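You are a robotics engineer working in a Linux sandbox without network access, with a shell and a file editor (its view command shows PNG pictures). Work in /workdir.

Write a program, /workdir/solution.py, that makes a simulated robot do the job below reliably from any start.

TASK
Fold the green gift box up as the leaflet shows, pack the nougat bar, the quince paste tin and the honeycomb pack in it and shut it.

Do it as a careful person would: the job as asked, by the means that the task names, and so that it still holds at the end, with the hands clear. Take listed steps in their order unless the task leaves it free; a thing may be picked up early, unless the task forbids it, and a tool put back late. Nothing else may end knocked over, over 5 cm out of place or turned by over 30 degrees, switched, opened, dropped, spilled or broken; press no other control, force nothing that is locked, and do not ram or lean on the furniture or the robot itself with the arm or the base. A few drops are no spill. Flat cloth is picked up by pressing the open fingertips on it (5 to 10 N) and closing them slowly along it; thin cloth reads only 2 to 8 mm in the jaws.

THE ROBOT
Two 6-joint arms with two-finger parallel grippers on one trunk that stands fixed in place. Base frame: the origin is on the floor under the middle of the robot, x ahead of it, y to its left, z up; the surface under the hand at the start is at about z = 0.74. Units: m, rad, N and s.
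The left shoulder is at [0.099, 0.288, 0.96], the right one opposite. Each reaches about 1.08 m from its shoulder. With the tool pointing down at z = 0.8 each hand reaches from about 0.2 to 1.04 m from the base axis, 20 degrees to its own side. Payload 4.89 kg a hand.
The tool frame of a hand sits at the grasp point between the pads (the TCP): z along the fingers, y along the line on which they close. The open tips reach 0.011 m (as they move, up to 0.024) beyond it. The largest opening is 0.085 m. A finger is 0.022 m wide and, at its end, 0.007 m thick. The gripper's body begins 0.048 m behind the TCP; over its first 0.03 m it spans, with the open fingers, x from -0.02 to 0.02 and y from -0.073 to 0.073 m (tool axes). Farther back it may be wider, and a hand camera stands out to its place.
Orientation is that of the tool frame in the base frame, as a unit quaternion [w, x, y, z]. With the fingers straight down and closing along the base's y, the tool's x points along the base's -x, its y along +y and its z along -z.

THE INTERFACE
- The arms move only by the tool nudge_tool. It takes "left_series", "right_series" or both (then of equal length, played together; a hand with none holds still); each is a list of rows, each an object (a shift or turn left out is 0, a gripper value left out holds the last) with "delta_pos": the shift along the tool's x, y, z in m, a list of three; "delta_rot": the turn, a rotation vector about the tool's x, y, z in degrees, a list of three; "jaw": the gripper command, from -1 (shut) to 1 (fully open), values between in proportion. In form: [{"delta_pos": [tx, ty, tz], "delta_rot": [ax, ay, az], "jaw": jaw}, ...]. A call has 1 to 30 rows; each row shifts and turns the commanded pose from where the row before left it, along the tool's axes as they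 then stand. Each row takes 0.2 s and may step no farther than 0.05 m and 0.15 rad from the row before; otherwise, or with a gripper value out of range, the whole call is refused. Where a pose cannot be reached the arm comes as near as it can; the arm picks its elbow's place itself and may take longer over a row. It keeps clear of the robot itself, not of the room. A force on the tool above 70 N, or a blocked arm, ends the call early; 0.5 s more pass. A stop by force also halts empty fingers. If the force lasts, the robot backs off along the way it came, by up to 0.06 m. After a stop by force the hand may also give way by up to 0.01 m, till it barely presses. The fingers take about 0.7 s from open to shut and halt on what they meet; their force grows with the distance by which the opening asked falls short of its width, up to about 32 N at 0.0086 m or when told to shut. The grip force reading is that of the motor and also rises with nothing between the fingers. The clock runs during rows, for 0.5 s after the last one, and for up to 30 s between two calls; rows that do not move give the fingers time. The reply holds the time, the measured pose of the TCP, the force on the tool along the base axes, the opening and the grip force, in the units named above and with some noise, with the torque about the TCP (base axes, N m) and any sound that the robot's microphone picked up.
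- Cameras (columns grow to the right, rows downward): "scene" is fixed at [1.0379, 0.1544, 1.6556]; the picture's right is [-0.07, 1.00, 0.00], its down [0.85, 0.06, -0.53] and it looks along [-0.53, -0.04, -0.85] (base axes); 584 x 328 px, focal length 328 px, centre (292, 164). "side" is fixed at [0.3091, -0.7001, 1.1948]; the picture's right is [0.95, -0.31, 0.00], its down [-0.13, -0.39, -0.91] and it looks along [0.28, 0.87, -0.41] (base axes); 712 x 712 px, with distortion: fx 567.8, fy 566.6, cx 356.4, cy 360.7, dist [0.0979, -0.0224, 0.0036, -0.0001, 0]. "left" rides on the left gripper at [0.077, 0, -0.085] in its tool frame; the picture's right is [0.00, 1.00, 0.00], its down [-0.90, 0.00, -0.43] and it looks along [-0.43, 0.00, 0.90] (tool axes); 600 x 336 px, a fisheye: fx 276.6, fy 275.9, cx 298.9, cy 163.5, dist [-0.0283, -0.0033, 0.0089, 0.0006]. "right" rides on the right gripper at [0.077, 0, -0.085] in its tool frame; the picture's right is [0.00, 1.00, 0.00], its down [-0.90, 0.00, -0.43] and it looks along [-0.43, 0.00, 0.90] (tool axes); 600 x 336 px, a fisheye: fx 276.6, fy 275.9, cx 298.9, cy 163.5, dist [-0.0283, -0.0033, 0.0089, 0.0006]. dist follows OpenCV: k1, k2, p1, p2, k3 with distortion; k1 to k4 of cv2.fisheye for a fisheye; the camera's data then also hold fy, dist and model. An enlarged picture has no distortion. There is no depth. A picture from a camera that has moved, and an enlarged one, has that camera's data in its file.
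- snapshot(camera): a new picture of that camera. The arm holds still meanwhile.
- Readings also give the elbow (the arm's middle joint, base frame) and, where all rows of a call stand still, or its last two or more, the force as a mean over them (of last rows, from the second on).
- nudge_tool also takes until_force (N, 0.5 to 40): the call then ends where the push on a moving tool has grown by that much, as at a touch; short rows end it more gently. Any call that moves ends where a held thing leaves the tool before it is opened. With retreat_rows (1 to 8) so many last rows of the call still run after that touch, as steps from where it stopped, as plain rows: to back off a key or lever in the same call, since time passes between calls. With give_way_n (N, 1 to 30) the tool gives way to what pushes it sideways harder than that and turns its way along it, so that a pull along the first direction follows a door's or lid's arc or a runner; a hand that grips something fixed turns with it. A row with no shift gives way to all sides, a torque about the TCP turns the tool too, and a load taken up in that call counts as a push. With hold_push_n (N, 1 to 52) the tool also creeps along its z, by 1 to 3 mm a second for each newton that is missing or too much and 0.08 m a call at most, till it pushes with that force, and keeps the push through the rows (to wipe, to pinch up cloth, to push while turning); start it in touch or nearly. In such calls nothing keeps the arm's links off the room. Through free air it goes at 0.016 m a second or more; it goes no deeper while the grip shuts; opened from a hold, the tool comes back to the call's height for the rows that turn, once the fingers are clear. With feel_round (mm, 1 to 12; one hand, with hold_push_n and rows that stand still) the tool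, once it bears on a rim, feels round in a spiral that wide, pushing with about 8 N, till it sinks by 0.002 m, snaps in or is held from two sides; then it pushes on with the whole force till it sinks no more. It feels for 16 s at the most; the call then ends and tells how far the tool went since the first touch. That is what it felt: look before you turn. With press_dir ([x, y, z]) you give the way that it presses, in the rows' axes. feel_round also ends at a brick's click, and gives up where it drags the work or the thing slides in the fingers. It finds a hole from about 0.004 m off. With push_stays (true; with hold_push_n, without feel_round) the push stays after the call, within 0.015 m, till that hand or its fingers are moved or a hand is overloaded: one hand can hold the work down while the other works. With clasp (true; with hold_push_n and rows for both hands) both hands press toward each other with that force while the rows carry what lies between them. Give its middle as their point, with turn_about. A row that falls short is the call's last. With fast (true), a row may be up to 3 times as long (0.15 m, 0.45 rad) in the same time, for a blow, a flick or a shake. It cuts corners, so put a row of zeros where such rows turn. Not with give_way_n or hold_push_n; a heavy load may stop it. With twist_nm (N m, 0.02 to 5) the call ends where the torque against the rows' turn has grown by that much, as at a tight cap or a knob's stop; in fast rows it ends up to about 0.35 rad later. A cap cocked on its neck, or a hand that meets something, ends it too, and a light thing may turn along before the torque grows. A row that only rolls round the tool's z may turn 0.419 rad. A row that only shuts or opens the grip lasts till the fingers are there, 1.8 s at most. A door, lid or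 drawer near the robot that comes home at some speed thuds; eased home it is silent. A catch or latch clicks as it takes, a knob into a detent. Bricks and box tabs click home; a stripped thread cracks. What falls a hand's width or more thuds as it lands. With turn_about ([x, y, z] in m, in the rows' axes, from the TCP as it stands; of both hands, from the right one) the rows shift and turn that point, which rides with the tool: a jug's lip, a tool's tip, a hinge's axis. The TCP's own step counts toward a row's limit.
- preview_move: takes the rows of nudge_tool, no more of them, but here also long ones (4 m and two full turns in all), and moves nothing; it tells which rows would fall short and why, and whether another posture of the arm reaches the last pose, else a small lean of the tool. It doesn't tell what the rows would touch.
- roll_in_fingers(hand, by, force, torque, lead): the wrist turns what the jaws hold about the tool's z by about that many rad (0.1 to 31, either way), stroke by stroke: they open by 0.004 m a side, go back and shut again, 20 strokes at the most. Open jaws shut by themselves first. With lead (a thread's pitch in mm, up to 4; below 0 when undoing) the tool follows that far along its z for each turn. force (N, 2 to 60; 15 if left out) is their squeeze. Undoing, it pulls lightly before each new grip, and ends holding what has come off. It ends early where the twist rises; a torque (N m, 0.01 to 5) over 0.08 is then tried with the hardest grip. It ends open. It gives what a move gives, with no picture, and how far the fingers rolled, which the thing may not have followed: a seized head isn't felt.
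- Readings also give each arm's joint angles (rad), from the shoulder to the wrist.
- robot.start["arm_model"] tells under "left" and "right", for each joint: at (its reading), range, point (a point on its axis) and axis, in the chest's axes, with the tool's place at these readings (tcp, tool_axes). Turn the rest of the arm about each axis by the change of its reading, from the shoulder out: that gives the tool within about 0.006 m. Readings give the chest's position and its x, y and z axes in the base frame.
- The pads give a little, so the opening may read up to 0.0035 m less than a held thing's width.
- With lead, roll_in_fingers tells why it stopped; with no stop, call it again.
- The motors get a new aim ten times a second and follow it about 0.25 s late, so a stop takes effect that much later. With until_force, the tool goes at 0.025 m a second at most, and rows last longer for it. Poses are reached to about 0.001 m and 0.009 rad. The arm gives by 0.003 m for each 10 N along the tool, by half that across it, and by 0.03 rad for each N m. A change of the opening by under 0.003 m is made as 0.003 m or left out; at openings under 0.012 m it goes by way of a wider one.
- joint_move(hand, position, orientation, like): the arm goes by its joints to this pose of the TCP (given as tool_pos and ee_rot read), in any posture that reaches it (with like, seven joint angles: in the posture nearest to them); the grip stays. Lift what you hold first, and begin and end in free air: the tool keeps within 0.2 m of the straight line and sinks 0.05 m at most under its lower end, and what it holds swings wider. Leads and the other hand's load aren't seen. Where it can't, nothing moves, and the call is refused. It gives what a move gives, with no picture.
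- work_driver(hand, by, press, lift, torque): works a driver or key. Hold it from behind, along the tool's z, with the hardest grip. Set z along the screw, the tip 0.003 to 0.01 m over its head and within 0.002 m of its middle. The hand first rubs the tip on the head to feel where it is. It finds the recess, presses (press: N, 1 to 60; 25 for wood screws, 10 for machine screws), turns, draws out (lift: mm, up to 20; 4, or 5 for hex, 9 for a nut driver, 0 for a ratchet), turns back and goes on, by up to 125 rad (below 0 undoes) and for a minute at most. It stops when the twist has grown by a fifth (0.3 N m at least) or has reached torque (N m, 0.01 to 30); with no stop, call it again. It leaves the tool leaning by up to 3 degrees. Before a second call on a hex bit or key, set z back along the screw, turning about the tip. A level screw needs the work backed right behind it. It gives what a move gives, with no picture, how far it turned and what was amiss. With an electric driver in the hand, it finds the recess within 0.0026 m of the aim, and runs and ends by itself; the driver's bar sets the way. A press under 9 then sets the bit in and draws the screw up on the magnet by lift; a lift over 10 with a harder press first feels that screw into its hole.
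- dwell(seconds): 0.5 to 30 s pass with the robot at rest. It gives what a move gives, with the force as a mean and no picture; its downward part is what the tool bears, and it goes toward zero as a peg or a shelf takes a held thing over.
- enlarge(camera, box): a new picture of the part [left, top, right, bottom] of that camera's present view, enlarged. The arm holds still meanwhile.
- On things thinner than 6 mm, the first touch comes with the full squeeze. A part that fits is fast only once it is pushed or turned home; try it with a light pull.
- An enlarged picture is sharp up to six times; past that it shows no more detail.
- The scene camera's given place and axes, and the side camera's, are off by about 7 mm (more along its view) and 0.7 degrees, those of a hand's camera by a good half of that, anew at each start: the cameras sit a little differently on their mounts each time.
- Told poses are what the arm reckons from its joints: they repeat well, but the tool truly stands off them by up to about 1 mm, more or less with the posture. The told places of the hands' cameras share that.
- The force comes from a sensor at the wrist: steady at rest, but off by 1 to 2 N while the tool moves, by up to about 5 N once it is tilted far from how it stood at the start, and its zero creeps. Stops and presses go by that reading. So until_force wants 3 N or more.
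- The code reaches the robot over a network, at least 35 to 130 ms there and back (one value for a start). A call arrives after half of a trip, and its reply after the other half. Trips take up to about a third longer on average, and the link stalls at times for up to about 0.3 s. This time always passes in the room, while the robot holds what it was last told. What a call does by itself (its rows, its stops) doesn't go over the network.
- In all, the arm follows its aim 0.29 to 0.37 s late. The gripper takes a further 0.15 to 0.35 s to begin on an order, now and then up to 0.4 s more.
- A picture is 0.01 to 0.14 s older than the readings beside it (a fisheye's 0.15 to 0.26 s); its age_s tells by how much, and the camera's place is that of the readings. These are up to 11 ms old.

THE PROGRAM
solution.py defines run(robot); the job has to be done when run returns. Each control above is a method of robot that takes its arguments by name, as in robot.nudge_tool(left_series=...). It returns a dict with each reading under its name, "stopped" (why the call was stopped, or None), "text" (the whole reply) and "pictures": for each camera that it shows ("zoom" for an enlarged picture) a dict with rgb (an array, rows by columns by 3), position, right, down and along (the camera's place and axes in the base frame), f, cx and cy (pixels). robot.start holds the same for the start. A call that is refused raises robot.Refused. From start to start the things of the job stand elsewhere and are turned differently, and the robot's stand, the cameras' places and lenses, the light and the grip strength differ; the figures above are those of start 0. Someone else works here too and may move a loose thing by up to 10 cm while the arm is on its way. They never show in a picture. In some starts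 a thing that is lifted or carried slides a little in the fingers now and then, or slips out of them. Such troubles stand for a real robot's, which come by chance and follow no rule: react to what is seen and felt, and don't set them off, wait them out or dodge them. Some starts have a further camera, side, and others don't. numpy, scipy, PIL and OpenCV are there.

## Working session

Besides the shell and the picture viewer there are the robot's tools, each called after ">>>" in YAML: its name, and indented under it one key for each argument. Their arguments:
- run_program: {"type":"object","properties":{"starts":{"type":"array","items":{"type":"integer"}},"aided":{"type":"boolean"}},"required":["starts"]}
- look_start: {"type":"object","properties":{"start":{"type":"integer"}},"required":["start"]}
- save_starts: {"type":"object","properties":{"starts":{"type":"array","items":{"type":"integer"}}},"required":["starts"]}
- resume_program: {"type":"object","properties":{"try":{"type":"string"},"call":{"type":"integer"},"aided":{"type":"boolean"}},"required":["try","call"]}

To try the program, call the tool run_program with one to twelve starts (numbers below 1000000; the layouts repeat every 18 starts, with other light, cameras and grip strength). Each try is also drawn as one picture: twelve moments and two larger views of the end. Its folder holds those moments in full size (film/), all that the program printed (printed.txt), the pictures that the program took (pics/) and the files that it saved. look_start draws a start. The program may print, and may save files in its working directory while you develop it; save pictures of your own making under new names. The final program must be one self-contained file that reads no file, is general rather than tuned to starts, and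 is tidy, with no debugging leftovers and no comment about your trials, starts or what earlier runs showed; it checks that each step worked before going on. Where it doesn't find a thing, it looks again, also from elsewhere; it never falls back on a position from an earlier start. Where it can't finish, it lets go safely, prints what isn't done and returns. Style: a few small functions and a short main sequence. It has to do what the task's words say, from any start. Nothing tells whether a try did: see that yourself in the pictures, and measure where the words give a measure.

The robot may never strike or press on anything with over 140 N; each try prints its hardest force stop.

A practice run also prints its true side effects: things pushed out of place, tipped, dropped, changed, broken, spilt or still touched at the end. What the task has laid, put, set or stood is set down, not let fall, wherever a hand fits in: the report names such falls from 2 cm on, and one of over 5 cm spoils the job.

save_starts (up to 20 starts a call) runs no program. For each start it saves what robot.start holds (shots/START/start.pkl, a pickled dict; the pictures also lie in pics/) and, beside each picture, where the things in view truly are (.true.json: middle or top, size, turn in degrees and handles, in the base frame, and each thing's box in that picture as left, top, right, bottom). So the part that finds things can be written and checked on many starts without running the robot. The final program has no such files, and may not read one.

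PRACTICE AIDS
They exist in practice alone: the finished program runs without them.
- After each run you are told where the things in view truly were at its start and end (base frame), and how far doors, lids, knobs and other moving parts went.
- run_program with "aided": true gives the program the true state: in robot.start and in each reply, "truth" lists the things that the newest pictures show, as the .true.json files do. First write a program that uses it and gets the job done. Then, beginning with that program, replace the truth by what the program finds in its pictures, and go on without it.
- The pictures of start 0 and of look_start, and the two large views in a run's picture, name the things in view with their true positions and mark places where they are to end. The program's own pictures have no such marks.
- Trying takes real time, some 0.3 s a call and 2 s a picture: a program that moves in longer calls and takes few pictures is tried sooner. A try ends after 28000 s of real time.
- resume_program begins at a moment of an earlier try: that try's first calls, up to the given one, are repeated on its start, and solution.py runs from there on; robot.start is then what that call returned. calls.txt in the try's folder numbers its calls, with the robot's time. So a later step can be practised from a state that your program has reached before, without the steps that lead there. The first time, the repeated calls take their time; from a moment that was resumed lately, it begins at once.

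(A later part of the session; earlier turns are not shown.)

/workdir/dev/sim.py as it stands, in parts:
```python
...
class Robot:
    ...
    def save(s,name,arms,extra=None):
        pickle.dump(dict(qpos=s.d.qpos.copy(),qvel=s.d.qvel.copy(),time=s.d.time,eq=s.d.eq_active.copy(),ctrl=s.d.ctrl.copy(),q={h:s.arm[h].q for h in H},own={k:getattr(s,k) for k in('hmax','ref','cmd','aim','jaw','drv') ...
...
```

>>> run_program:
  starts: [9001,9007,9010,9014,9015,9016]

```text
start 9001: the program ran to its end; ended at 488 s after 264 calls; force stops 0; side effects: none; picture: runs/028_start9001/film.png
truly, at the start (base frame, m): green gift box middle [0.672, 0.016, 0.741], turned -121.0 degrees; nougat bar middle [0.802, -0.479, 0.749], turned 71.0 degrees; green gift box inside top [0.676, 0.014, 0.743], turned -121.0 degrees; quince paste tin middle [0.588, 0.447, 0.749], turned -24.0 degrees; honeycomb pack middle [0.692, 0.326, 0.749], turned -88.0 degrees; green gift box right wall top middle [0.58, -0.135, 0.741], turned to 0.0 degrees (shut 90.0, open 0.0); green gift box right inner wall middle [0.562, -0.165, 0.741], turned to 0.0 degrees (shut 90.0, open 0.0); green gift box right outer wall middle [0.599, -0.104, 0.741], turned to 0.0 degrees (shut 90.0, open 0.0); green gift box right back ear middle [0.686, -0.15, 0.741], turned to 0.0 degrees (shut 90.0, open 0.0); green gift box right front ear middle [0.519, -0.048, 0.741], turned to -0.0 degrees (shut 90.0, open 0.0); green gift box right lid wing middle [0.778, -0.19, 0.741], turned to 0.0 degrees (shut 90.0, open 0.0); green gift box back wall middle [0.757, -0.035, 0.741], turned to -0.0 degrees (shut 90.0, open 0.0); green gift box front wall middle [0.588, 0.068, 0.741], turned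 to 0.0 degrees (shut 90.0, open 0.0); green gift box left front ear middle [0.659, 0.182, 0.741], turned to -0.0 degrees (shut 90.0, open 0.0); green gift box lid middle [0.84, -0.086, 0.741], turned to -0.0 degrees (shut 90.0, open 0.0); green gift box left wall top middle [0.764, 0.168, 0.741], turned to 0.0 degrees (shut 90.0, open 0.0)
truly, at the end (base frame, m): green gift box middle [0.61, -0.005, 0.741], turned -88.0 degrees; nougat bar middle [0.605, -0.009, 0.752], turned 92.0 degrees; green gift box inside top [0.614, -0.005, 0.743], turned -88.0 degrees; quince paste tin middle [0.607, -0.005, 0.77], turned -88.0 degrees; honeycomb pack middle [0.608, -0.003, 0.788], turned -88.0 degrees; green gift box right wall top middle [0.613, -0.11, 0.806], turned to 93.1 degrees (shut 90.0, open 0.0); green gift box left wall top middle [0.606, 0.1, 0.806], turned to 92.7 degrees (shut 90.0, open 0.0); green gift box right front ear middle [0.576, -0.112, 0.773], turned to 89.6 degrees (shut 90.0, open 0.0); green gift box left front ear middle [0.569, 0.099, 0.773], turned to 89.6 degrees (shut 90.0, open 0.0); green gift box right lid wing middle [0.612, -0.103, 0.781], turned to 88.4 degrees (shut 90.0, open 0.0); green gift box left lid wing middle [0.606, 0.092, 0.781], turned to 88.7 degrees (shut 90.0, open 0.0); green gift box right outer wall middle [0.613, -0.114, 0.774], turned to 89.6 degrees (shut 90.0, open 0.0); green gift box left outer wall middle [0.606, 0.103, 0.774], turned to 89.6 degrees (shut 90.0, open 0.0); green gift box right inner wall middle [0.613, -0.107, 0.774], turned to 86.9 degrees (shut 90.0, open 0.0); green gift box left inner wall middle [0.606, 0.096, 0.774], turned to 87.0 degrees (shut 90.0, open 0.0); green gift box right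 back ear middle [0.649, -0.109, 0.772], turned to 89.6 degrees (shut 90.0, open 0.0)
truly, parts that move: green gift box right wall top turns from 90 (shut) to 0 (open) degrees: 0 at the start, 0 to 94.5 on the way, 93.1 at the end; green gift box right inner wall turns from 90 (shut) to 0 (open) degrees: 0 at the start, 0 to 129.8 on the way, 86.9 at the end; green gift box right outer wall turns from 90 (shut) to 0 (open) degrees: 0 at the start, 0 to 90.5 on the way, 89.6 at the end; green gift box right back ear turns from 90 (shut) to 0 (open) degrees: 0 at the start, -42.6 to 151.1 on the way, 89.6 at the end; green gift box right front ear turns from 90 (shut) to 0 (open) degrees: -0 at the start, -64 to 152.5 on the way, 89.6 at the end; green gift box right lid wing turns from 90 (shut) to 0 (open) degrees: 0 at the start, 0 to 95.5 on the way, 88.4 at the end; green gift box back wall turns from 90 (shut) to 0 (open) degrees: -0 at the start, -0 to 152.3 on the way, 91.2 at the end; green gift box front wall turns from 90 (shut) to 0 (open) degrees: 0 at the start, 0 to 156.8 on the way, 89.2 at the end
The box is folded, packed and shut.

start 9007: the program ran to its end; ended at 526 s after 282 calls; force stops 0; side effects: none; picture: runs/028_start9007/film.png
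truly, at the start (base frame, m): green gift box middle [0.575, -0.001, 0.741], turned -59.0 degrees; nougat bar middle [0.556, -0.389, 0.749], turned 51.0 degrees; green gift box inside top [0.578, 0.001, 0.743], turned -59.0 degrees; quince paste tin middle [0.579, 0.404, 0.749], turned 152.0 degrees; honeycomb pack middle [0.715, 0.42, 0.749], turned -159.0 degrees; green gift box left lid wing middle [0.684, 0.204, 0.741], turned to 0.0 degrees (shut 90.0, open 0.0); green gift box left back ear middle [0.591, 0.165, 0.741], turned to 0.0 degrees (shut 90.0, open 0.0); green gift box right front ear middle [0.559, -0.167, 0.741], turned to -0.0 degrees (shut 90.0, open 0.0); green gift box front wall middle [0.49, -0.051, 0.741], turned to 0.0 degrees (shut 90.0, open 0.0); green gift box right outer wall middle [0.646, -0.122, 0.741], turned to 0.0 degrees (shut 90.0, open 0.0); green gift box tuck flap middle [0.825, 0.147, 0.741], turned to -0.0 degrees (shut 90.0, open 0.0); green gift box right wall top middle [0.665, -0.153, 0.741], turned to 0.0 degrees (shut 90.0, open 0.0); green gift box lid middle [0.744, 0.099, 0.741], turned to 0.0 degrees (shut 90.0, open 0.0); green gift box right inner wall middle [0.683, -0.184, 0.741], turned to 0.0 degrees (shut 90.0, open 0.0); green gift box right back ear middle [0.728, -0.067, 0.741], turned to 0.0 degrees (shut 90.0, open 0.0); green gift box back wall middle [0.66, 0.05, 0.741], turned to -0.0 degrees (shut 90.0, open 0.0)
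truly, at the end (base frame, m): green gift box middle [0.619, 0.0, 0.741], turned -89.0 degrees; nougat bar middle [0.615, -0.002, 0.752], turned 90.0 degrees; green gift box inside top [0.623, 0.0, 0.743], turned -89.0 degrees; quince paste tin middle [0.616, -0.001, 0.77], turned 91.0 degrees; honeycomb pack middle [0.616, 0.002, 0.788], turned 90.0 degrees; green gift box left wall top middle [0.618, 0.105, 0.806], turned to 91.4 degrees (shut 90.0, open 0.0); green gift box right wall top middle [0.62, -0.105, 0.806], turned to 93.2 degrees (shut 90.0, open 0.0); green gift box right front ear middle [0.583, -0.106, 0.773], turned to 89.6 degrees (shut 90.0, open 0.0); green gift box left front ear middle [0.581, 0.105, 0.773], turned to 89.6 degrees (shut 90.0, open 0.0); green gift box right lid wing middle [0.62, -0.098, 0.781], turned to 88.5 degrees (shut 90.0, open 0.0); green gift box left lid wing middle [0.618, 0.097, 0.781], turned to 89.0 degrees (shut 90.0, open 0.0); green gift box right outer wall middle [0.62, -0.109, 0.774], turned to 89.6 degrees (shut 90.0, open 0.0); green gift box left outer wall middle [0.618, 0.108, 0.774], turned to 89.6 degrees (shut 90.0, open 0.0); green gift box left inner wall middle [0.618, 0.101, 0.774], turned to 88.0 degrees (shut 90.0, open 0.0); green gift box right inner wall middle [0.62, -0.102, 0.774], turned to 86.7 degrees (shut 90.0, open 0.0); green gift box right back ear middle [0.656, -0.105, 0.772], turned to 89.6 degrees (shut 90.0, open 0.0)
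truly, parts that move: green gift box left lid wing turns from 90 (shut) to 0 (open) degrees: 0 at the start, 0 to 96.9 on the way, 89 at the end; green gift box left back ear turns from 90 (shut) to 0 (open) degrees: 0 at the start, -49.2 to 152 on the way, 89.6 at the end; green gift box right front ear turns from 90 (shut) to 0 (open) degrees: -0 at the start, -68.3 to 152.1 on the way, 89.6 at the end; green gift box front wall turns from 90 (shut) to 0 (open) degrees: 0 at the start, 0 to 158.1 on the way, 89.2 at the end; green gift box right outer wall turns from 90 (shut) to 0 (open) degrees: 0 at the start, 0 to 90.5 on the way, 89.6 at the end; green gift box tuck flap turns from 90 (shut) to 0 (open) degrees: -0 at the start, -0 to 116.7 on the way, 89.6 at the end; green gift box right wall top turns from 90 (shut) to 0 (open) degrees: 0 at the start, -0.4 to 94.6 on the way, 93.2 at the end; green gift box lid turns from 90 (shut) to 0 (open) degrees: 0 at the start, -5.3 to 90 on the way, 90 at the end
The box is folded, packed and shut.

start 9010: the program ran to its end; ended at 536 s after 268 calls; force stops 0; side effects: none; picture: runs/028_start9010/film.png
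truly, at the start (base frame, m): green gift box middle [0.683, -0.092, 0.741], turned -48.0 degrees; nougat bar middle [0.636, -0.356, 0.749], turned 108.0 degrees; green gift box inside top [0.686, -0.089, 0.743], turned -48.0 degrees; quince paste tin middle [0.686, 0.312, 0.749], turned -106.0 degrees; honeycomb pack middle [0.705, 0.448, 0.749], turned 65.0 degrees; green gift box front wall middle [0.61, -0.159, 0.741], turned to 0.0 degrees (shut 90.0, open 0.0); green gift box right front ear middle [0.702, -0.258, 0.741], turned to -0.0 degrees (shut 90.0, open 0.0); green gift box left lid wing middle [0.748, 0.131, 0.741], turned to 0.0 degrees (shut 90.0, open 0.0); green gift box left back ear middle [0.665, 0.073, 0.741], turned to 0.0 degrees (shut 90.0, open 0.0); green gift box left front ear middle [0.52, -0.058, 0.741], turned to -0.0 degrees (shut 90.0, open 0.0); green gift box left inner wall middle [0.54, 0.065, 0.741], turned to 0.0 degrees (shut 90.0, open 0.0); green gift box left wall top middle [0.564, 0.039, 0.741], turned to 0.0 degrees (shut 90.0, open 0.0); green gift box right outer wall middle [0.778, -0.196, 0.741], turned to 0.0 degrees (shut 90.0, open 0.0); green gift box right wall top middle [0.802, -0.223, 0.741], turned to 0.0 degrees (shut 90.0, open 0.0); green gift box left outer wall middle [0.588, 0.012, 0.741], turned to 0.0 degrees (shut 90.0, open 0.0); green gift box right inner wall middle [0.826, -0.249, 0.741], turned to 0.0 degrees (shut 90.0, open 0.0)
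truly, at the end (base frame, m): green gift box middle [0.603, -0.003, 0.741], turned -87.0 degrees; nougat bar middle [0.598, -0.006, 0.752], turned -88.0 degrees; green gift box inside top [0.607, -0.003, 0.743], turned -87.0 degrees; quince paste tin middle [0.599, -0.003, 0.77], turned 93.0 degrees; honeycomb pack middle [0.6, -0.002, 0.788], turned -86.0 degrees; green gift box left wall top middle [0.597, 0.102, 0.806], turned to 92.6 degrees (shut 90.0, open 0.0); green gift box right wall top middle [0.609, -0.108, 0.806], turned to 92.5 degrees (shut 90.0, open 0.0); green gift box left front ear middle [0.56, 0.1, 0.773], turned to 89.6 degrees (shut 90.0, open 0.0); green gift box right front ear middle [0.572, -0.11, 0.773], turned to 89.6 degrees (shut 90.0, open 0.0); green gift box left lid wing middle [0.596, 0.094, 0.781], turned to 88.9 degrees (shut 90.0, open 0.0); green gift box right lid wing middle [0.607, -0.101, 0.781], turned to 88.7 degrees (shut 90.0, open 0.0); green gift box left outer wall middle [0.597, 0.105, 0.774], turned to 89.6 degrees (shut 90.0, open 0.0); green gift box right outer wall middle [0.609, -0.112, 0.774], turned to 89.6 degrees (shut 90.0, open 0.0); green gift box left inner wall middle [0.597, 0.098, 0.774], turned to 86.8 degrees (shut 90.0, open 0.0); green gift box right inner wall middle [0.608, -0.105, 0.774], turned to 87.1 degrees (shut 90.0, open 0.0); green gift box right back ear middle [0.644, -0.106, 0.772], turned to 89.6 degrees (shut 90.0, open 0.0)
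truly, parts that move: green gift box front wall turns from 90 (shut) to 0 (open) degrees: 0 at the start, 0 to 157.4 on the way, 89.2 at the end; green gift box right front ear turns from 90 (shut) to 0 (open) degrees: -0 at the start, -65.8 to 152.3 on the way, 89.6 at the end; green gift box left lid wing turns from 90 (shut) to 0 (open) degrees: 0 at the start, 0 to 96.1 on the way, 88.9 at the end; green gift box left back ear turns from 90 (shut) to 0 (open) degrees: 0 at the start, -46 to 151.7 on the way, 89.6 at the end; green gift box left front ear turns from 90 (shut) to 0 (open) degrees: -0 at the start, -65.8 to 152.9 on the way, 89.6 at the end; green gift box left inner wall turns from 90 (shut) to 0 (open) degrees: 0 at the start, 0 to 130.4 on the way, 86.8 at the end; green gift box left wall top turns from 90 (shut) to 0 (open) degrees: 0 at the start, -0.4 to 94.1 on the way, 92.6 at the end; green gift box right outer wall turns from 90 (shut) to 0 (open) degrees: 0 at the start, 0 to 90.5 on the way, 89.6 at the end
The box is folded, packed and shut.

start 9014: the program ran to its end; ended at 493 s after 266 calls; force stops 0; side effects: none; picture: runs/028_start9014/film.png
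truly, at the start (base frame, m): green gift box middle [0.674, 0.151, 0.741], turned -61.0 degrees; nougat bar middle [0.855, -0.246, 0.749], turned 42.0 degrees; green gift box inside top [0.678, 0.153, 0.743], turned -61.0 degrees; quince paste tin middle [0.643, 0.565, 0.749], turned 91.0 degrees; honeycomb pack middle [0.8, 0.514, 0.749], turned -162.0 degrees; green gift box left inner wall middle [0.57, 0.336, 0.741], turned to 0.0 degrees (shut 90.0, open 0.0); green gift box right front ear middle [0.655, -0.014, 0.741], turned to -0.0 degrees (shut 90.0, open 0.0); green gift box left wall top middle [0.587, 0.305, 0.741], turned to 0.0 degrees (shut 90.0, open 0.0); green gift box front wall middle [0.588, 0.103, 0.741], turned to 0.0 degrees (shut 90.0, open 0.0); green gift box left outer wall middle [0.605, 0.274, 0.741], turned to 0.0 degrees (shut 90.0, open 0.0); green gift box left front ear middle [0.523, 0.221, 0.741], turned to -0.0 degrees (shut 90.0, open 0.0); green gift box right outer wall middle [0.744, 0.028, 0.741], turned to 0.0 degrees (shut 90.0, open 0.0); green gift box right wall top middle [0.761, -0.003, 0.741], turned to 0.0 degrees (shut 90.0, open 0.0); green gift box left back ear middle [0.693, 0.317, 0.741], turned to 0.0 degrees (shut 90.0, open 0.0); green gift box right inner wall middle [0.778, -0.034, 0.741], turned to 0.0 degrees (shut 90.0, open 0.0); green gift box right back ear middle [0.826, 0.082, 0.741], turned to 0.0 degrees (shut 90.0, open 0.0)
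truly, at the end (base frame, m): green gift box middle [0.608, -0.018, 0.741], turned -90.0 degrees; nougat bar middle [0.604, -0.019, 0.752], turned 90.0 degrees; green gift box inside top [0.612, -0.018, 0.743], turned -90.0 degrees; quince paste tin middle [0.605, -0.02, 0.77], turned 90.0 degrees; honeycomb pack middle [0.605, -0.017, 0.788], turned 90.0 degrees; green gift box left wall top middle [0.608, 0.087, 0.806], turned to 92.9 degrees (shut 90.0, open 0.0); green gift box right wall top middle [0.609, -0.123, 0.806], turned to 93.2 degrees (shut 90.0, open 0.0); green gift box left front ear middle [0.571, 0.087, 0.773], turned to 89.6 degrees (shut 90.0, open 0.0); green gift box right front ear middle [0.572, -0.123, 0.773], turned to 89.6 degrees (shut 90.0, open 0.0); green gift box left lid wing middle [0.608, 0.08, 0.78], turned to 88.9 degrees (shut 90.0, open 0.0); green gift box right lid wing middle [0.608, -0.115, 0.78], turned to 88.7 degrees (shut 90.0, open 0.0); green gift box right outer wall middle [0.609, -0.126, 0.774], turned to 89.6 degrees (shut 90.0, open 0.0); green gift box left outer wall middle [0.608, 0.091, 0.774], turned to 89.6 degrees (shut 90.0, open 0.0); green gift box right inner wall middle [0.609, -0.119, 0.774], turned to 86.5 degrees (shut 90.0, open 0.0); green gift box left inner wall middle [0.608, 0.084, 0.774], turned to 86.6 degrees (shut 90.0, open 0.0); green gift box right back ear middle [0.644, -0.123, 0.772], turned to 89.6 degrees (shut 90.0, open 0.0)
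truly, parts that move: green gift box left inner wall turns from 90 (shut) to 0 (open) degrees: 0 at the start, -0.2 to 131.3 on the way, 86.6 at the end; green gift box right front ear turns from 90 (shut) to 0 (open) degrees: -0 at the start, -61.8 to 152 on the way, 89.6 at the end; green gift box left wall top turns from 90 (shut) to 0 (open) degrees: 0 at the start, 0 to 94.3 on the way, 92.9 at the end; green gift box front wall turns from 90 (shut) to 0 (open) degrees: 0 at the start, 0 to 156.1 on the way, 89.2 at the end; green gift box left outer wall turns from 90 (shut) to 0 (open) degrees: 0 at the start, 0 to 90.5 on the way, 89.6 at the end; green gift box left front ear turns from 90 (shut) to 0 (open) degrees: -0 at the start, -61.8 to 153.9 on the way, 89.6 at the end; green gift box right outer wall turns from 90 (shut) to 0 (open) degrees: 0 at the start, 0 to 90.5 on the way, 89.6 at the end; green gift box right wall top turns from 90 (shut) to 0 (open) degrees: 0 at the start, 0 to 95 on the way, 93.2 at the end
The box is folded, packed and shut.

start 9015: the program ran to its end; ended at 511 s after 270 calls; force stops 0; side effects: none; picture: runs/028_start9015/film.png
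truly, at the start (base frame, m): green gift box middle [0.657, -0.016, 0.741], turned -96.0 degrees; nougat bar middle [0.561, -0.32, 0.749], turned -175.0 degrees; green gift box inside top [0.661, -0.016, 0.743], turned -96.0 degrees; quince paste tin middle [0.556, 0.386, 0.749], turned 123.0 degrees; honeycomb pack middle [0.702, 0.372, 0.749], turned -176.0 degrees; green gift box right inner wall middle [0.633, -0.227, 0.741], turned to 0.0 degrees (shut 90.0, open 0.0); green gift box right wall top middle [0.637, -0.192, 0.741], turned to 0.0 degrees (shut 90.0, open 0.0); green gift box right outer wall middle [0.641, -0.156, 0.741], turned to 0.0 degrees (shut 90.0, open 0.0); green gift box right back ear middle [0.739, -0.161, 0.741], turned to 0.0 degrees (shut 90.0, open 0.0); green gift box right front ear middle [0.545, -0.139, 0.741], turned to -0.0 degrees (shut 90.0, open 0.0); green gift box right lid wing middle [0.84, -0.158, 0.741], turned to 0.0 degrees (shut 90.0, open 0.0); green gift box back wall middle [0.755, -0.027, 0.741], turned to -0.0 degrees (shut 90.0, open 0.0); green gift box front wall middle [0.559, -0.005, 0.741], turned to 0.0 degrees (shut 90.0, open 0.0); green gift box lid middle [0.852, -0.038, 0.741], turned to 0.0 degrees (shut 90.0, open 0.0); green gift box left inner wall middle [0.68, 0.195, 0.741], turned to 0.0 degrees (shut 90.0, open 0.0); green gift box left front ear middle [0.575, 0.129, 0.741], turned to -0.0 degrees (shut 90.0, open 0.0)
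truly, at the end (base frame, m): green gift box middle [0.619, 0.0, 0.741], turned -90.0 degrees; nougat bar middle [0.613, -0.002, 0.752], turned -90.0 degrees; green gift box inside top [0.623, 0.0, 0.743], turned -90.0 degrees; quince paste tin middle [0.615, -0.001, 0.77], turned 90.0 degrees; honeycomb pack middle [0.615, 0.002, 0.788], turned 90.0 degrees; green gift box left wall top middle [0.618, 0.105, 0.806], turned to 91.1 degrees (shut 90.0, open 0.0); green gift box right wall top middle [0.619, -0.106, 0.806], turned to 92.5 degrees (shut 90.0, open 0.0); green gift box right front ear middle [0.582, -0.106, 0.773], turned to 89.6 degrees (shut 90.0, open 0.0); green gift box left front ear middle [0.581, 0.105, 0.773], turned to 89.6 degrees (shut 90.0, open 0.0); green gift box right lid wing middle [0.618, -0.098, 0.782], turned to 88.9 degrees (shut 90.0, open 0.0); green gift box left lid wing middle [0.617, 0.097, 0.782], turned to 89.0 degrees (shut 90.0, open 0.0); green gift box left outer wall middle [0.618, 0.108, 0.774], turned to 89.6 degrees (shut 90.0, open 0.0); green gift box right outer wall middle [0.619, -0.109, 0.774], turned to 89.6 degrees (shut 90.0, open 0.0); green gift box left inner wall middle [0.618, 0.101, 0.774], turned to 88.2 degrees (shut 90.0, open 0.0); green gift box right inner wall middle [0.619, -0.102, 0.774], turned to 87.0 degrees (shut 90.0, open 0.0); green gift box left back ear middle [0.654, 0.105, 0.772], turned to 89.6 degrees (shut 90.0, open 0.0)
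truly, parts that move: green gift box right inner wall turns from 90 (shut) to 0 (open) degrees: 0 at the start, 0 to 131.3 on the way, 87 at the end; green gift box right wall top turns from 90 (shut) to 0 (open) degrees: 0 at the start, 0 to 94.2 on the way, 92.5 at the end; green gift box right outer wall turns from 90 (shut) to 0 (open) degrees: 0 at the start, 0 to 90.5 on the way, 89.6 at the end; green gift box right back ear turns from 90 (shut) to 0 (open) degrees: 0 at the start, -44.8 to 150.4 on the way, 89.6 at the end; green gift box right front ear turns from 90 (shut) to 0 (open) degrees: -0 at the start, -66.3 to 152.1 on the way, 89.6 at the end; green gift box right lid wing turns from 90 (shut) to 0 (open) degrees: 0 at the start, 0 to 96.3 on the way, 88.9 at the end; green gift box back wall turns from 90 (shut) to 0 (open) degrees: -0 at the start, -0 to 152.8 on the way, 91.2 at the end; green gift box front wall turns from 90 (shut) to 0 (open) degrees: 0 at the start, 0 to 157.5 on the way, 89.2 at the end
The box is folded, packed and shut.

start 9016: the program ran to its end; ended at 547 s after 299 calls; force stops 0; side effects: none; picture: runs/028_start9016/film.png
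truly, at the start (base frame, m): green gift box middle [0.595, 0.123, 0.741], turned -123.0 degrees; nougat bar middle [0.544, -0.252, 0.749], turned 16.0 degrees; green gift box inside top [0.599, 0.121, 0.743], turned -123.0 degrees; quince paste tin middle [0.483, 0.355, 0.749], turned -170.0 degrees; honeycomb pack middle [0.626, 0.388, 0.749], turned -54.0 degrees; green gift box left front ear middle [0.586, 0.289, 0.741], turned to -0.0 degrees (shut 90.0, open 0.0); green gift box right back ear middle [0.604, -0.043, 0.741], turned to 0.0 degrees (shut 90.0, open 0.0); green gift box right inner wall middle [0.48, -0.055, 0.741], turned to 0.0 degrees (shut 90.0, open 0.0); green gift box right wall top middle [0.499, -0.026, 0.741], turned to 0.0 degrees (shut 90.0, open 0.0); green gift box right outer wall middle [0.519, 0.005, 0.741], turned to 0.0 degrees (shut 90.0, open 0.0); green gift box right lid wing middle [0.696, -0.086, 0.741], turned to 0.0 degrees (shut 90.0, open 0.0); green gift box left wall top middle [0.691, 0.272, 0.741], turned to 0.0 degrees (shut 90.0, open 0.0); green gift box left outer wall middle [0.672, 0.242, 0.741], turned to 0.0 degrees (shut 90.0, open 0.0); green gift box front wall middle [0.512, 0.177, 0.741], turned to 0.0 degrees (shut 90.0, open 0.0); green gift box left inner wall middle [0.71, 0.301, 0.741], turned to 0.0 degrees (shut 90.0, open 0.0); green gift box right front ear middle [0.44, 0.063, 0.741], turned to -0.0 degrees (shut 90.0, open 0.0)
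truly, at the end (base frame, m): green gift box middle [0.62, 0.0, 0.741], turned -90.0 degrees; nougat bar middle [0.615, 0.0, 0.752], turned 91.0 degrees; green gift box inside top [0.624, 0.0, 0.743], turned -90.0 degrees; quince paste tin middle [0.616, 0.003, 0.77], turned 91.0 degrees; honeycomb pack middle [0.617, 0.004, 0.788], turned -89.0 degrees; green gift box right wall top middle [0.62, -0.105, 0.806], turned to 93.1 degrees (shut 90.0, open 0.0); green gift box left wall top middle [0.619, 0.105, 0.806], turned to 91.8 degrees (shut 90.0, open 0.0); green gift box right lid wing middle [0.619, -0.098, 0.782], turned to 88.6 degrees (shut 90.0, open 0.0); green gift box right front ear middle [0.583, -0.105, 0.773], turned to 89.6 degrees (shut 90.0, open 0.0); green gift box left lid wing middle [0.618, 0.097, 0.782], turned to 89.0 degrees (shut 90.0, open 0.0); green gift box left front ear middle [0.582, 0.105, 0.773], turned to 89.6 degrees (shut 90.0, open 0.0); green gift box right outer wall middle [0.62, -0.109, 0.774], turned to 89.6 degrees (shut 90.0, open 0.0); green gift box right inner wall middle [0.62, -0.102, 0.774], turned to 86.7 degrees (shut 90.0, open 0.0); green gift box left outer wall middle [0.619, 0.109, 0.774], turned to 89.6 degrees (shut 90.0, open 0.0); green gift box left inner wall middle [0.619, 0.101, 0.774], turned to 87.6 degrees (shut 90.0, open 0.0); green gift box right back ear middle [0.656, -0.105, 0.772], turned to 89.6 degrees (shut 90.0, open 0.0)
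truly, parts that move: green gift box left front ear turns from 90 (shut) to 0 (open) degrees: -0 at the start, -67.8 to 152.6 on the way, 89.6 at the end; green gift box right back ear turns from 90 (shut) to 0 (open) degrees: 0 at the start, -44.2 to 152.9 on the way, 89.6 at the end; green gift box right inner wall turns from 90 (shut) to 0 (open) degrees: 0 at the start, 0 to 131.8 on the way, 86.7 at the end; green gift box right wall top turns from 90 (shut) to 0 (open) degrees: 0 at the start, 0 to 95 on the way, 93.1 at the end; green gift box right outer wall turns from 90 (shut) to 0 (open) degrees: 0 at the start, 0 to 90.5 on the way, 89.6 at the end; green gift box right lid wing turns from 90 (shut) to 0 (open) degrees: 0 at the start, 0 to 95.6 on the way, 88.6 at the end; green gift box left wall top turns from 90 (shut) to 0 (open) degrees: 0 at the start, -0.4 to 94.9 on the way, 91.8 at the end; green gift box left outer wall turns from 90 (shut) to 0 (open) degrees: 0 at the start, 0 to 90.5 on the way, 89.6 at the end
The box is folded, packed and shut.
```

```bash
cd /workdir; diff solution.py dev/final_027.py && echo same; python3 - <<'E'
from PIL import Image, ImageDraw
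import glob,re
D=sorted(glob.glob('runs/027_*')+glob.glob('runs/028_*'),key=lambda d:d[-4:])
sheet=Image.new('RGB',(6*330,3*300))
for i,d in enumerate(D):
    f=sorted(glob.glob(d+'/pics/*_right.png'))[-1]
    c=Image.open(f).convert('RGB').crop((280,30,500,230)).resize((330,300),Image.LANCZOS)
    ImageDraw.Draw(c).text((4,4),d[-4:],fill='yellow'); sheet.paste(c,((i%6)*330,(i//6)*300))
    L=[l.split() for l in open(d+'/calls.txt')]
    seq=''.join({'snapshot':'S','dwell':'w'}.get(l[3],'m') for l in L)
    groups=re.findall(r'(m+)w(S+)',re.sub(r'w(?!S)','',seq))
    g=[f'{len(a)}{b}' for a,b in groups]
    k=max(j for j,(a,b) in enumerate(groups) if len(a)>=17 and j<len(groups)-3)
    j=min(j for j,(a,b) in enumerate(groups) if len(a)>=11)
    print(d[-4:],'before:',' '.join(g[4:j]),'| after:',' '.join(g[k+1:]))
sheet.save('dev/end028.png')
E
```

```text
same
9000 before: 8S 8SS 5SS 5SS | after: 4SS 1S 5S 5SS 1S 5S 5SS 1S 5S 5SS 1SS 25SS 1SS
9001 before: 8S 1S 8SS 5SS 5SS 5SS | after: 1S 5S 5SS 1S 5S 5SS 1S 5S 5SS 1SS 25SS 1SS
9002 before: 8S 8S 8SS 6SS 5SS 1SSS 1SS 5SS 5SS 5SS | after: 4SS 1S 7S 1S 5S 5SS 1S 5S 5SS 1S 7S 1S 5S 5SS 1SS 25SS 1SS
9003 before: 8S 1S 8SS 5SS 5SS | after: 4SS 1S 7S 1S 1S 5S 5SS 1S 5S 5SS 1S 5S 5SS 1SS 25SS 1SS
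9004 before: 8SS 6SS 1SSS 1SS 5SS 5SS | after: 4SS 1S 5S 5SS 1S 5S 1S 1S 5S 5SS 1S 1S 1SSS 1S 5S 5SS 1SS 25SS 1SS
9005 before: 8S 8S 8SS 6SS 5SS 5SS | after: 4SS 1S 5S 5SS 1S 5S 5SS 1S 5S 5SS 1SS 25SS 1SS
9006 before: 8S 8S 8SS 5SS 5SS 5SS | after: 1S 5S 5SS 1S 5S 5SS 1S 5S 5SS 1SS 25SS 1SS
9007 before: 8S 8S 8SS 5SS 5SS 5SS | after: 4SS 1S 5S 5SS 1S 5S 5SS 1S 5S 5SS 1SS 25SS 1SS
9008 before: 1S 8S 8SS 5SS 5SS 5SS | after: 4SS 1S 5S 5SS 1S 5S 5SS 1S 5S 5SS 1SS 25SS 1SS
9009 before: 8S 8SS 6SS 5SS 5SS | after: 4SS 1S 5S 5SS 1S 5S 5SS 1S 5S 5SS 1SS 25SS 1SS
9010 before: 8S 8SS 6SS 5SS 5SS | after: 1S 5S 5SS 1S 1S 1S 5S 5SS 1S 5S 5SS 1SS 25SS 1SS
9011 before: 8S 8S 8SS 5SS 5SS | after: 1S 5S 5SS 1S 5S 5SS 1S 5S 5SS 1SS 25SS 1SS
9012 before: 5S 1S 8S 8S 7S 7S 1S 8SS 6SS 1SSS 1SS 5SS 5SS | after: 1S 5S 5SS 1S 5S 5SS 1S 7S 1S 1S 5S 5SS 1SS 25SS 1SS
9013 before: 8S 8SS 5SS 1SSS 1SS 6SS 1SSS 1SS 5SS 5SS 5SS | after: 1S 1S 1SSS 1S 7S 1S 5S 5SS 1S 5S 5SS 1S 5S 5SS 1SS 25SS 1SS
9014 before: 1SSS 1S 8SS 6SS 5SS 5SS | after: 1S 5S 5SS 1S 5S 5SS 1S 5S 5SS 1SS 25SS 1SS
9015 before: 8S 8S 8SS 5SS 5SS | after: 4SS 1S 5S 5SS 1S 5S 5SS 1S 5S 5SS 1SS 25SS 1SS
9016 before: 8S 1S 8S 8SS 6SS 1SSS 1SS 5SS 5SS | after: 4SS 1S 5S 5SS 1S 5S 5SS 1S 5S 5SS 1SS 25SS 1SS
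9017 before: 8S 8S 8SS 6SS 5SS 5SS | after: 4SS 1S 5S 5SS 1S 5S 5SS 1S 5S 5SS 1SS 26SS 1SS
```

View /workdir/dev/end028.png

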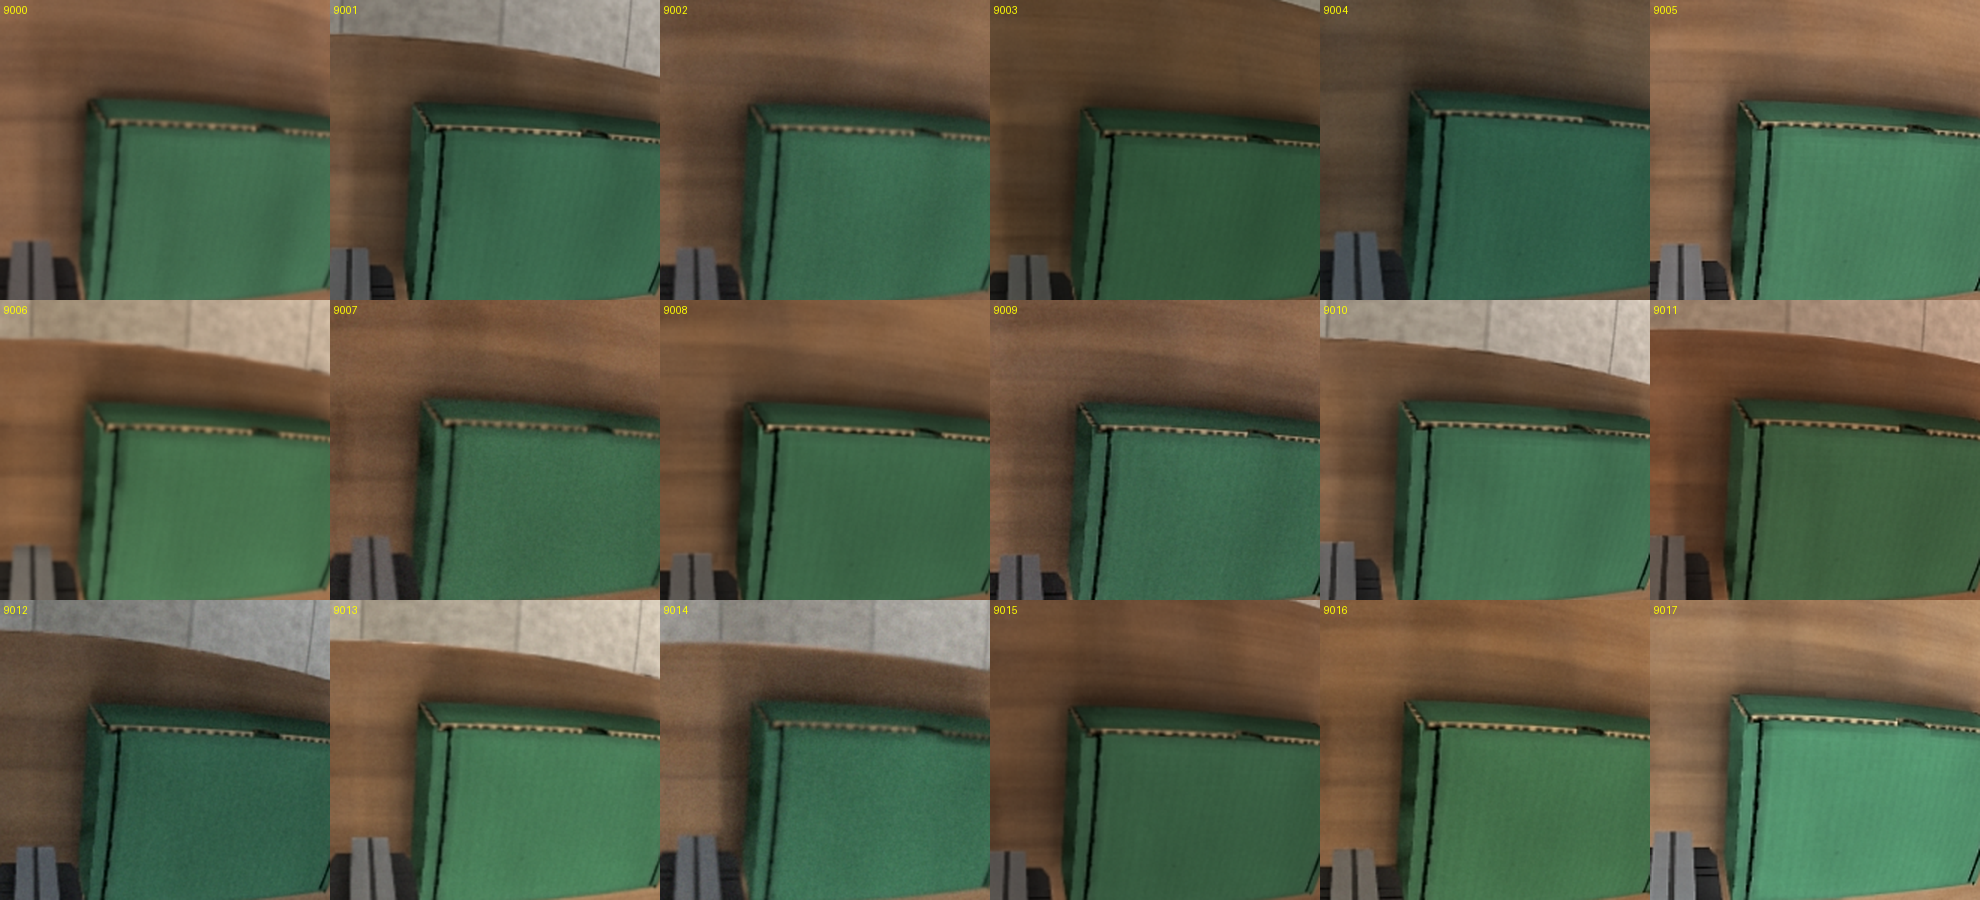

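```bash
cd /workdir; diff solution.py dev/final_027.py && echo same; python3 - <<'E'
import glob
for s in (9002,9003,9004,9012,9013):
    d=glob.glob(f'runs/02[78]_start{s}')[0]
    L=[l.split() for l in open(d+'/calls.txt')]
    prev=0; groups=[]; cur=[]
    for l in L:
        n,t,c=int(l[0]),float(l[1]),l[3]
        if c=='nudge_tool': cur.append((n,round(t-prev,1)))
        elif c=='snapshot' and cur: groups.append(cur); cur=[]
        prev=t
    print(d)
    for g,nxt in zip(groups,groups[1:]):
        if len(g)==7 or (len(g)==5 and len(nxt)==1 and g[1][1]>3 and g[0][1]<1.6): print('   ',g)
E
```

```text
same
runs/027_start9002
    [(132, 3.0), (133, 3.9), (135, 2.5), (136, 3.2), (137, 3.6), (139, 3.4), (140, 1.9)]
    [(148, 3.6), (149, 4.0), (151, 2.6), (152, 2.4), (153, 3.6), (155, 2.6), (156, 2.1)]
    [(220, 1.2), (221, 3.4), (222, 1.7), (223, 2.4), (224, 1.7), (225, 1.4), (226, 1.3)]
    [(268, 1.2), (269, 3.4), (270, 1.8), (271, 1.5), (272, 1.5), (273, 1.3), (274, 1.5)]
runs/027_start9003
    [(87, 2.9), (88, 3.9), (90, 2.6), (91, 2.3), (92, 3.8), (94, 2.6), (95, 1.9)]
    [(103, 2.9), (104, 4.0), (106, 2.5), (107, 2.4), (108, 3.5), (110, 2.5), (111, 2.0)]
    [(175, 1.2), (176, 3.5), (177, 1.1), (178, 2.3), (179, 1.8), (180, 1.4), (181, 1.3)]
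runs/027_start9004
    [(92, 2.9), (93, 4.1), (95, 2.7), (96, 2.4), (97, 3.7), (99, 3.6), (100, 2.2)]
    [(108, 3.0), (109, 4.0), (111, 2.6), (112, 2.5), (113, 3.6), (115, 2.7), (116, 2.1)]
    [(198, 1.3), (199, 3.5), (200, 1.3), (201, 1.8), (202, 1.9)]
runs/027_start9012
    [(18, 1.2), (19, 3.4), (20, 1.7), (21, 1.7), (22, 1.7)]
    [(48, 1.2), (49, 3.4), (50, 1.9), (51, 1.8), (52, 1.3), (53, 1.3), (54, 1.9)]
    [(57, 1.1), (58, 3.4), (59, 1.8), (60, 1.1), (61, 1.8), (62, 1.3), (63, 1.9)]
    [(143, 2.8), (144, 3.9), (146, 2.5), (147, 2.3), (148, 3.6), (150, 2.5), (151, 1.9)]
    [(159, 3.0), (160, 4.1), (162, 3.4), (163, 2.3), (164, 3.5), (166, 2.5), (167, 1.9)]
    [(261, 1.2), (262, 3.4), (263, 1.7), (264, 2.0), (265, 1.7), (266, 1.3), (267, 1.9)]
runs/027_start9013
    [(127, 3.6), (128, 3.8), (130, 2.6), (131, 2.2), (132, 3.5), (134, 3.3), (135, 1.8)]
    [(143, 2.7), (144, 3.8), (146, 2.6), (147, 2.2), (148, 3.5), (150, 2.5), (151, 1.8)]
    [(219, 1.1), (220, 3.3), (221, 1.7), (222, 2.4), (223, 1.6), (224, 1.3), (225, 1.8)]
```

```bash
cd /workdir; cat > solution.py <<'E'
def run(robot):
    s = robot.start
    print("stopped:", s.get("stopped"), "| widths", s["left_width"], s["right_width"], "| tools", s["left_tool_pos"], s["right_tool_pos"])
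    print([l for l in s["text"].split("\n") if l.startswith("heard")])
E
```

```text
(no output)
```

>>> resume_program:
  try: "027_start9012"
  call: 51

```text
start 9012: the program ran to its end; ended at 81 s after 0 calls; force stops 0; side effects: none; picture: runs/029_start9012/film.png
truly, at the start (base frame, m): green gift box middle [0.732, -0.09, 0.741], turned -13.0 degrees; nougat bar middle [0.753, -0.34, 0.749], turned 24.0 degrees; green gift box inside top [0.732, -0.086, 0.743], turned -13.0 degrees; quince paste tin middle [0.579, 0.441, 0.749], turned -159.0 degrees; honeycomb pack middle [0.693, 0.351, 0.749], turned 174.0 degrees; green gift box left lid wing middle [0.657, 0.13, 0.741], turned to 0.0 degrees (shut 90.0, open 0.0); green gift box left back ear middle [0.621, 0.035, 0.741], turned to 0.0 degrees (shut 90.0, open 0.0); green gift box front wall middle [0.71, -0.186, 0.741], turned to 0.0 degrees (shut 90.0, open 0.0); green gift box left front ear middle [0.578, -0.156, 0.741], turned to -0.0 degrees (shut 90.0, open 0.0); green gift box left inner wall middle [0.525, -0.043, 0.741], turned to 0.0 degrees (shut 90.0, open 0.0); green gift box left wall top middle [0.559, -0.051, 0.741], turned to 0.0 degrees (shut 90.0, open 0.0); green gift box left outer wall middle [0.594, -0.059, 0.741], turned to 0.0 degrees (shut 90.0, open 0.0); green gift box right front ear middle [0.842, -0.215, 0.741], turned to -0.0 degrees (shut 90.0, open 0.0); green gift box lid middle [0.775, 0.102, 0.741], turned to 0.0 degrees (shut 90.0, open 0.0); green gift box tuck flap middle [0.795, 0.193, 0.741], turned to -0.0 degrees (shut 90.0, open 0.0); green gift box back wall middle [0.753, 0.007, 0.741], turned to -0.0 degrees (shut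 90.0, open 0.0)
truly, at the end (base frame, m): green gift box middle [0.732, -0.09, 0.741], turned -13.0 degrees; nougat bar middle [0.748, -0.416, 0.749], turned 5.0 degrees; green gift box inside top [0.732, -0.086, 0.743], turned -13.0 degrees; quince paste tin middle [0.63, 0.474, 0.749], turned -180.0 degrees; honeycomb pack middle [0.778, 0.439, 0.749], turned -180.0 degrees; green gift box right front ear middle [0.842, -0.215, 0.741], turned to -0.0 degrees (shut 90.0, open 0.0); green gift box front wall middle [0.71, -0.186, 0.741], turned to 0.0 degrees (shut 90.0, open 0.0); green gift box tuck flap middle [0.795, 0.193, 0.741], turned to -0.0 degrees (shut 90.0, open 0.0); green gift box left front ear middle [0.578, -0.156, 0.741], turned to -0.0 degrees (shut 90.0, open 0.0); green gift box right outer wall middle [0.869, -0.121, 0.741], turned to 0.0 degrees (shut 90.0, open 0.0); green gift box right wall top middle [0.904, -0.129, 0.741], turned to 0.0 degrees (shut 90.0, open 0.0); green gift box left lid wing middle [0.657, 0.13, 0.741], turned to 0.0 degrees (shut 90.0, open 0.0); green gift box lid middle [0.775, 0.102, 0.741], turned to 0.0 degrees (shut 90.0, open 0.0); green gift box right inner wall middle [0.939, -0.137, 0.741], turned to 0.0 degrees (shut 90.0, open 0.0); green gift box right lid wing middle [0.893, 0.076, 0.741], turned to 0.0 degrees (shut 90.0, open 0.0); green gift box left outer wall middle [0.594, -0.059, 0.741], turned to 0.0 degrees (shut 90.0, open 0.0)
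truly, parts that move: green gift box left lid wing turns from 90 (shut) to 0 (open) degrees: 0 at the start, 0 to 0 on the way, 0 at the end; green gift box left back ear turns from 90 (shut) to 0 (open) degrees: 0 at the start, 0 to 0 on the way, 0 at the end; green gift box front wall turns from 90 (shut) to 0 (open) degrees: 0 at the start, 0 to 0 on the way, 0 at the end; green gift box left front ear turns from 90 (shut) to 0 (open) degrees: -0 at the start, -0 to -0 on the way, -0 at the end; green gift box left inner wall turns from 90 (shut) to 0 (open) degrees: 0 at the start, 0 to 0 on the way, 0 at the end; green gift box left wall top turns from 90 (shut) to 0 (open) degrees: 0 at the start, 0 to 0 on the way, 0 at the end; green gift box left outer wall turns from 90 (shut) to 0 (open) degrees: 0 at the start, 0 to 0 on the way, 0 at the end; green gift box right front ear turns from 90 (shut) to 0 (open) degrees: -0 at the start, -0 to -0 on the way, -0 at the end
stopped: stopped in row 4 (right hand): the held thing left the tool; the commanded pose is now the measured one | widths 0.0624 0.0491 | tools [0.7793, 0.4397, 0.8634] [0.7488, -0.4398, 0.7885]
[]
```

>>> resume_program:
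  try: "027_start9002"
  call: 223

```text
start 9002: the program ran to its end; ended at 420 s after 0 calls; force stops 0; side effects: nougat bar was let fall 2 cm into its place; picture: runs/030_start9002/film.png
truly, at the start (base frame, m): green gift box middle [0.668, -0.049, 0.741], turned 153.0 degrees; nougat bar middle [0.569, -0.426, 0.749], turned 158.0 degrees; green gift box inside top [0.667, -0.052, 0.743], turned 153.0 degrees; quince paste tin middle [0.474, 0.272, 0.749], turned 16.0 degrees; honeycomb pack middle [0.668, 0.401, 0.749], turned -34.0 degrees; green gift box lid middle [0.58, -0.224, 0.741], turned to 0.0 degrees (shut 90.0, open 0.0); green gift box back wall middle [0.624, -0.137, 0.741], turned to -0.0 degrees (shut 90.0, open 0.0); green gift box tuck flap middle [0.537, -0.308, 0.741], turned to -0.0 degrees (shut 90.0, open 0.0); green gift box right lid wing middle [0.471, -0.171, 0.741], turned to 0.0 degrees (shut 90.0, open 0.0); green gift box left lid wing middle [0.687, -0.28, 0.741], turned to 0.0 degrees (shut 90.0, open 0.0); green gift box right back ear middle [0.504, -0.075, 0.741], turned to 0.0 degrees (shut 90.0, open 0.0); green gift box left back ear middle [0.745, -0.197, 0.741], turned to 0.0 degrees (shut 90.0, open 0.0); green gift box right front ear middle [0.592, 0.099, 0.741], turned to -0.0 degrees (shut 90.0, open 0.0); green gift box right outer wall middle [0.543, 0.015, 0.741], turned to 0.0 degrees (shut 90.0, open 0.0); green gift box left outer wall middle [0.794, -0.112, 0.741], turned to 0.0 degrees (shut 90.0, open 0.0); green gift box right inner wall middle [0.479, 0.047, 0.741], turned to 0.0 degrees (shut 90.0, open 0.0)
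truly, at the end (base frame, m): green gift box middle [0.619, 0.0, 0.741], turned -90.0 degrees; nougat bar middle [0.566, -0.367, 0.749], turned -147.0 degrees; green gift box inside top [0.623, 0.0, 0.743], turned -90.0 degrees; quince paste tin middle [0.5, 0.44, 0.749], turned 0.0 degrees; honeycomb pack middle [0.68, 0.44, 0.749], turned 0.0 degrees; green gift box left wall top middle [0.62, 0.105, 0.806], turned to 91.5 degrees (shut 90.0, open 0.0); green gift box left lid wing middle [0.687, 0.121, 0.873], turned to 0.1 degrees (shut 90.0, open 0.0); green gift box left front ear middle [0.583, 0.105, 0.773], turned to 89.6 degrees (shut 90.0, open 0.0); green gift box left outer wall middle [0.62, 0.108, 0.774], turned to 89.6 degrees (shut 90.0, open 0.0); green gift box left inner wall middle [0.62, 0.101, 0.774], turned to 87.9 degrees (shut 90.0, open 0.0); green gift box left back ear middle [0.657, 0.105, 0.773], turned to 89.6 degrees (shut 90.0, open 0.0); green gift box right front ear middle [0.582, -0.105, 0.773], turned to 89.6 degrees (shut 90.0, open 0.0); green gift box right outer wall middle [0.619, -0.109, 0.774], turned to 89.6 degrees (shut 90.0, open 0.0); green gift box right wall top middle [0.619, -0.106, 0.806], turned to 93.0 degrees (shut 90.0, open 0.0); green gift box right inner wall middle [0.619, -0.102, 0.774], turned to 86.4 degrees (shut 90.0, open 0.0); green gift box right back ear middle [0.656, -0.106, 0.773], turned to 89.6 degrees (shut 90.0, open 0.0)
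truly, parts that move: green gift box lid turns from 90 (shut) to 0 (open) degrees: 0 at the start, -0.2 to 1.5 on the way, 0.6 at the end; green gift box back wall turns from 90 (shut) to 0 (open) degrees: -0 at the start, -0 to 153.1 on the way, 89.3 at the end; green gift box tuck flap turns from 90 (shut) to 0 (open) degrees: -0 at the start, -0 to 0.1 on the way, 0.1 at the end; green gift box right lid wing turns from 90 (shut) to 0 (open) degrees: 0 at the start, 0 to 0.1 on the way, 0.1 at the end; green gift box left lid wing turns from 90 (shut) to 0 (open) degrees: 0 at the start, 0 to 0.1 on the way, 0.1 at the end; green gift box right back ear turns from 90 (shut) to 0 (open) degrees: 0 at the start, -45.9 to 150.3 on the way, 89.6 at the end; green gift box left back ear turns from 90 (shut) to 0 (open) degrees: 0 at the start, -45.9 to 150.2 on the way, 89.6 at the end; green gift box right front ear turns from 90 (shut) to 0 (open) degrees: -0 at the start, -64.4 to 154.3 on the way, 89.6 at the end
stopped: stopped in row 9 (right hand): the held thing left the tool; the commanded pose is now the measured one | widths 0.0 0.0488 | tools [0.5704, 0.2045, 0.8888] [0.5728, -0.3039, 0.7878]
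[]
```

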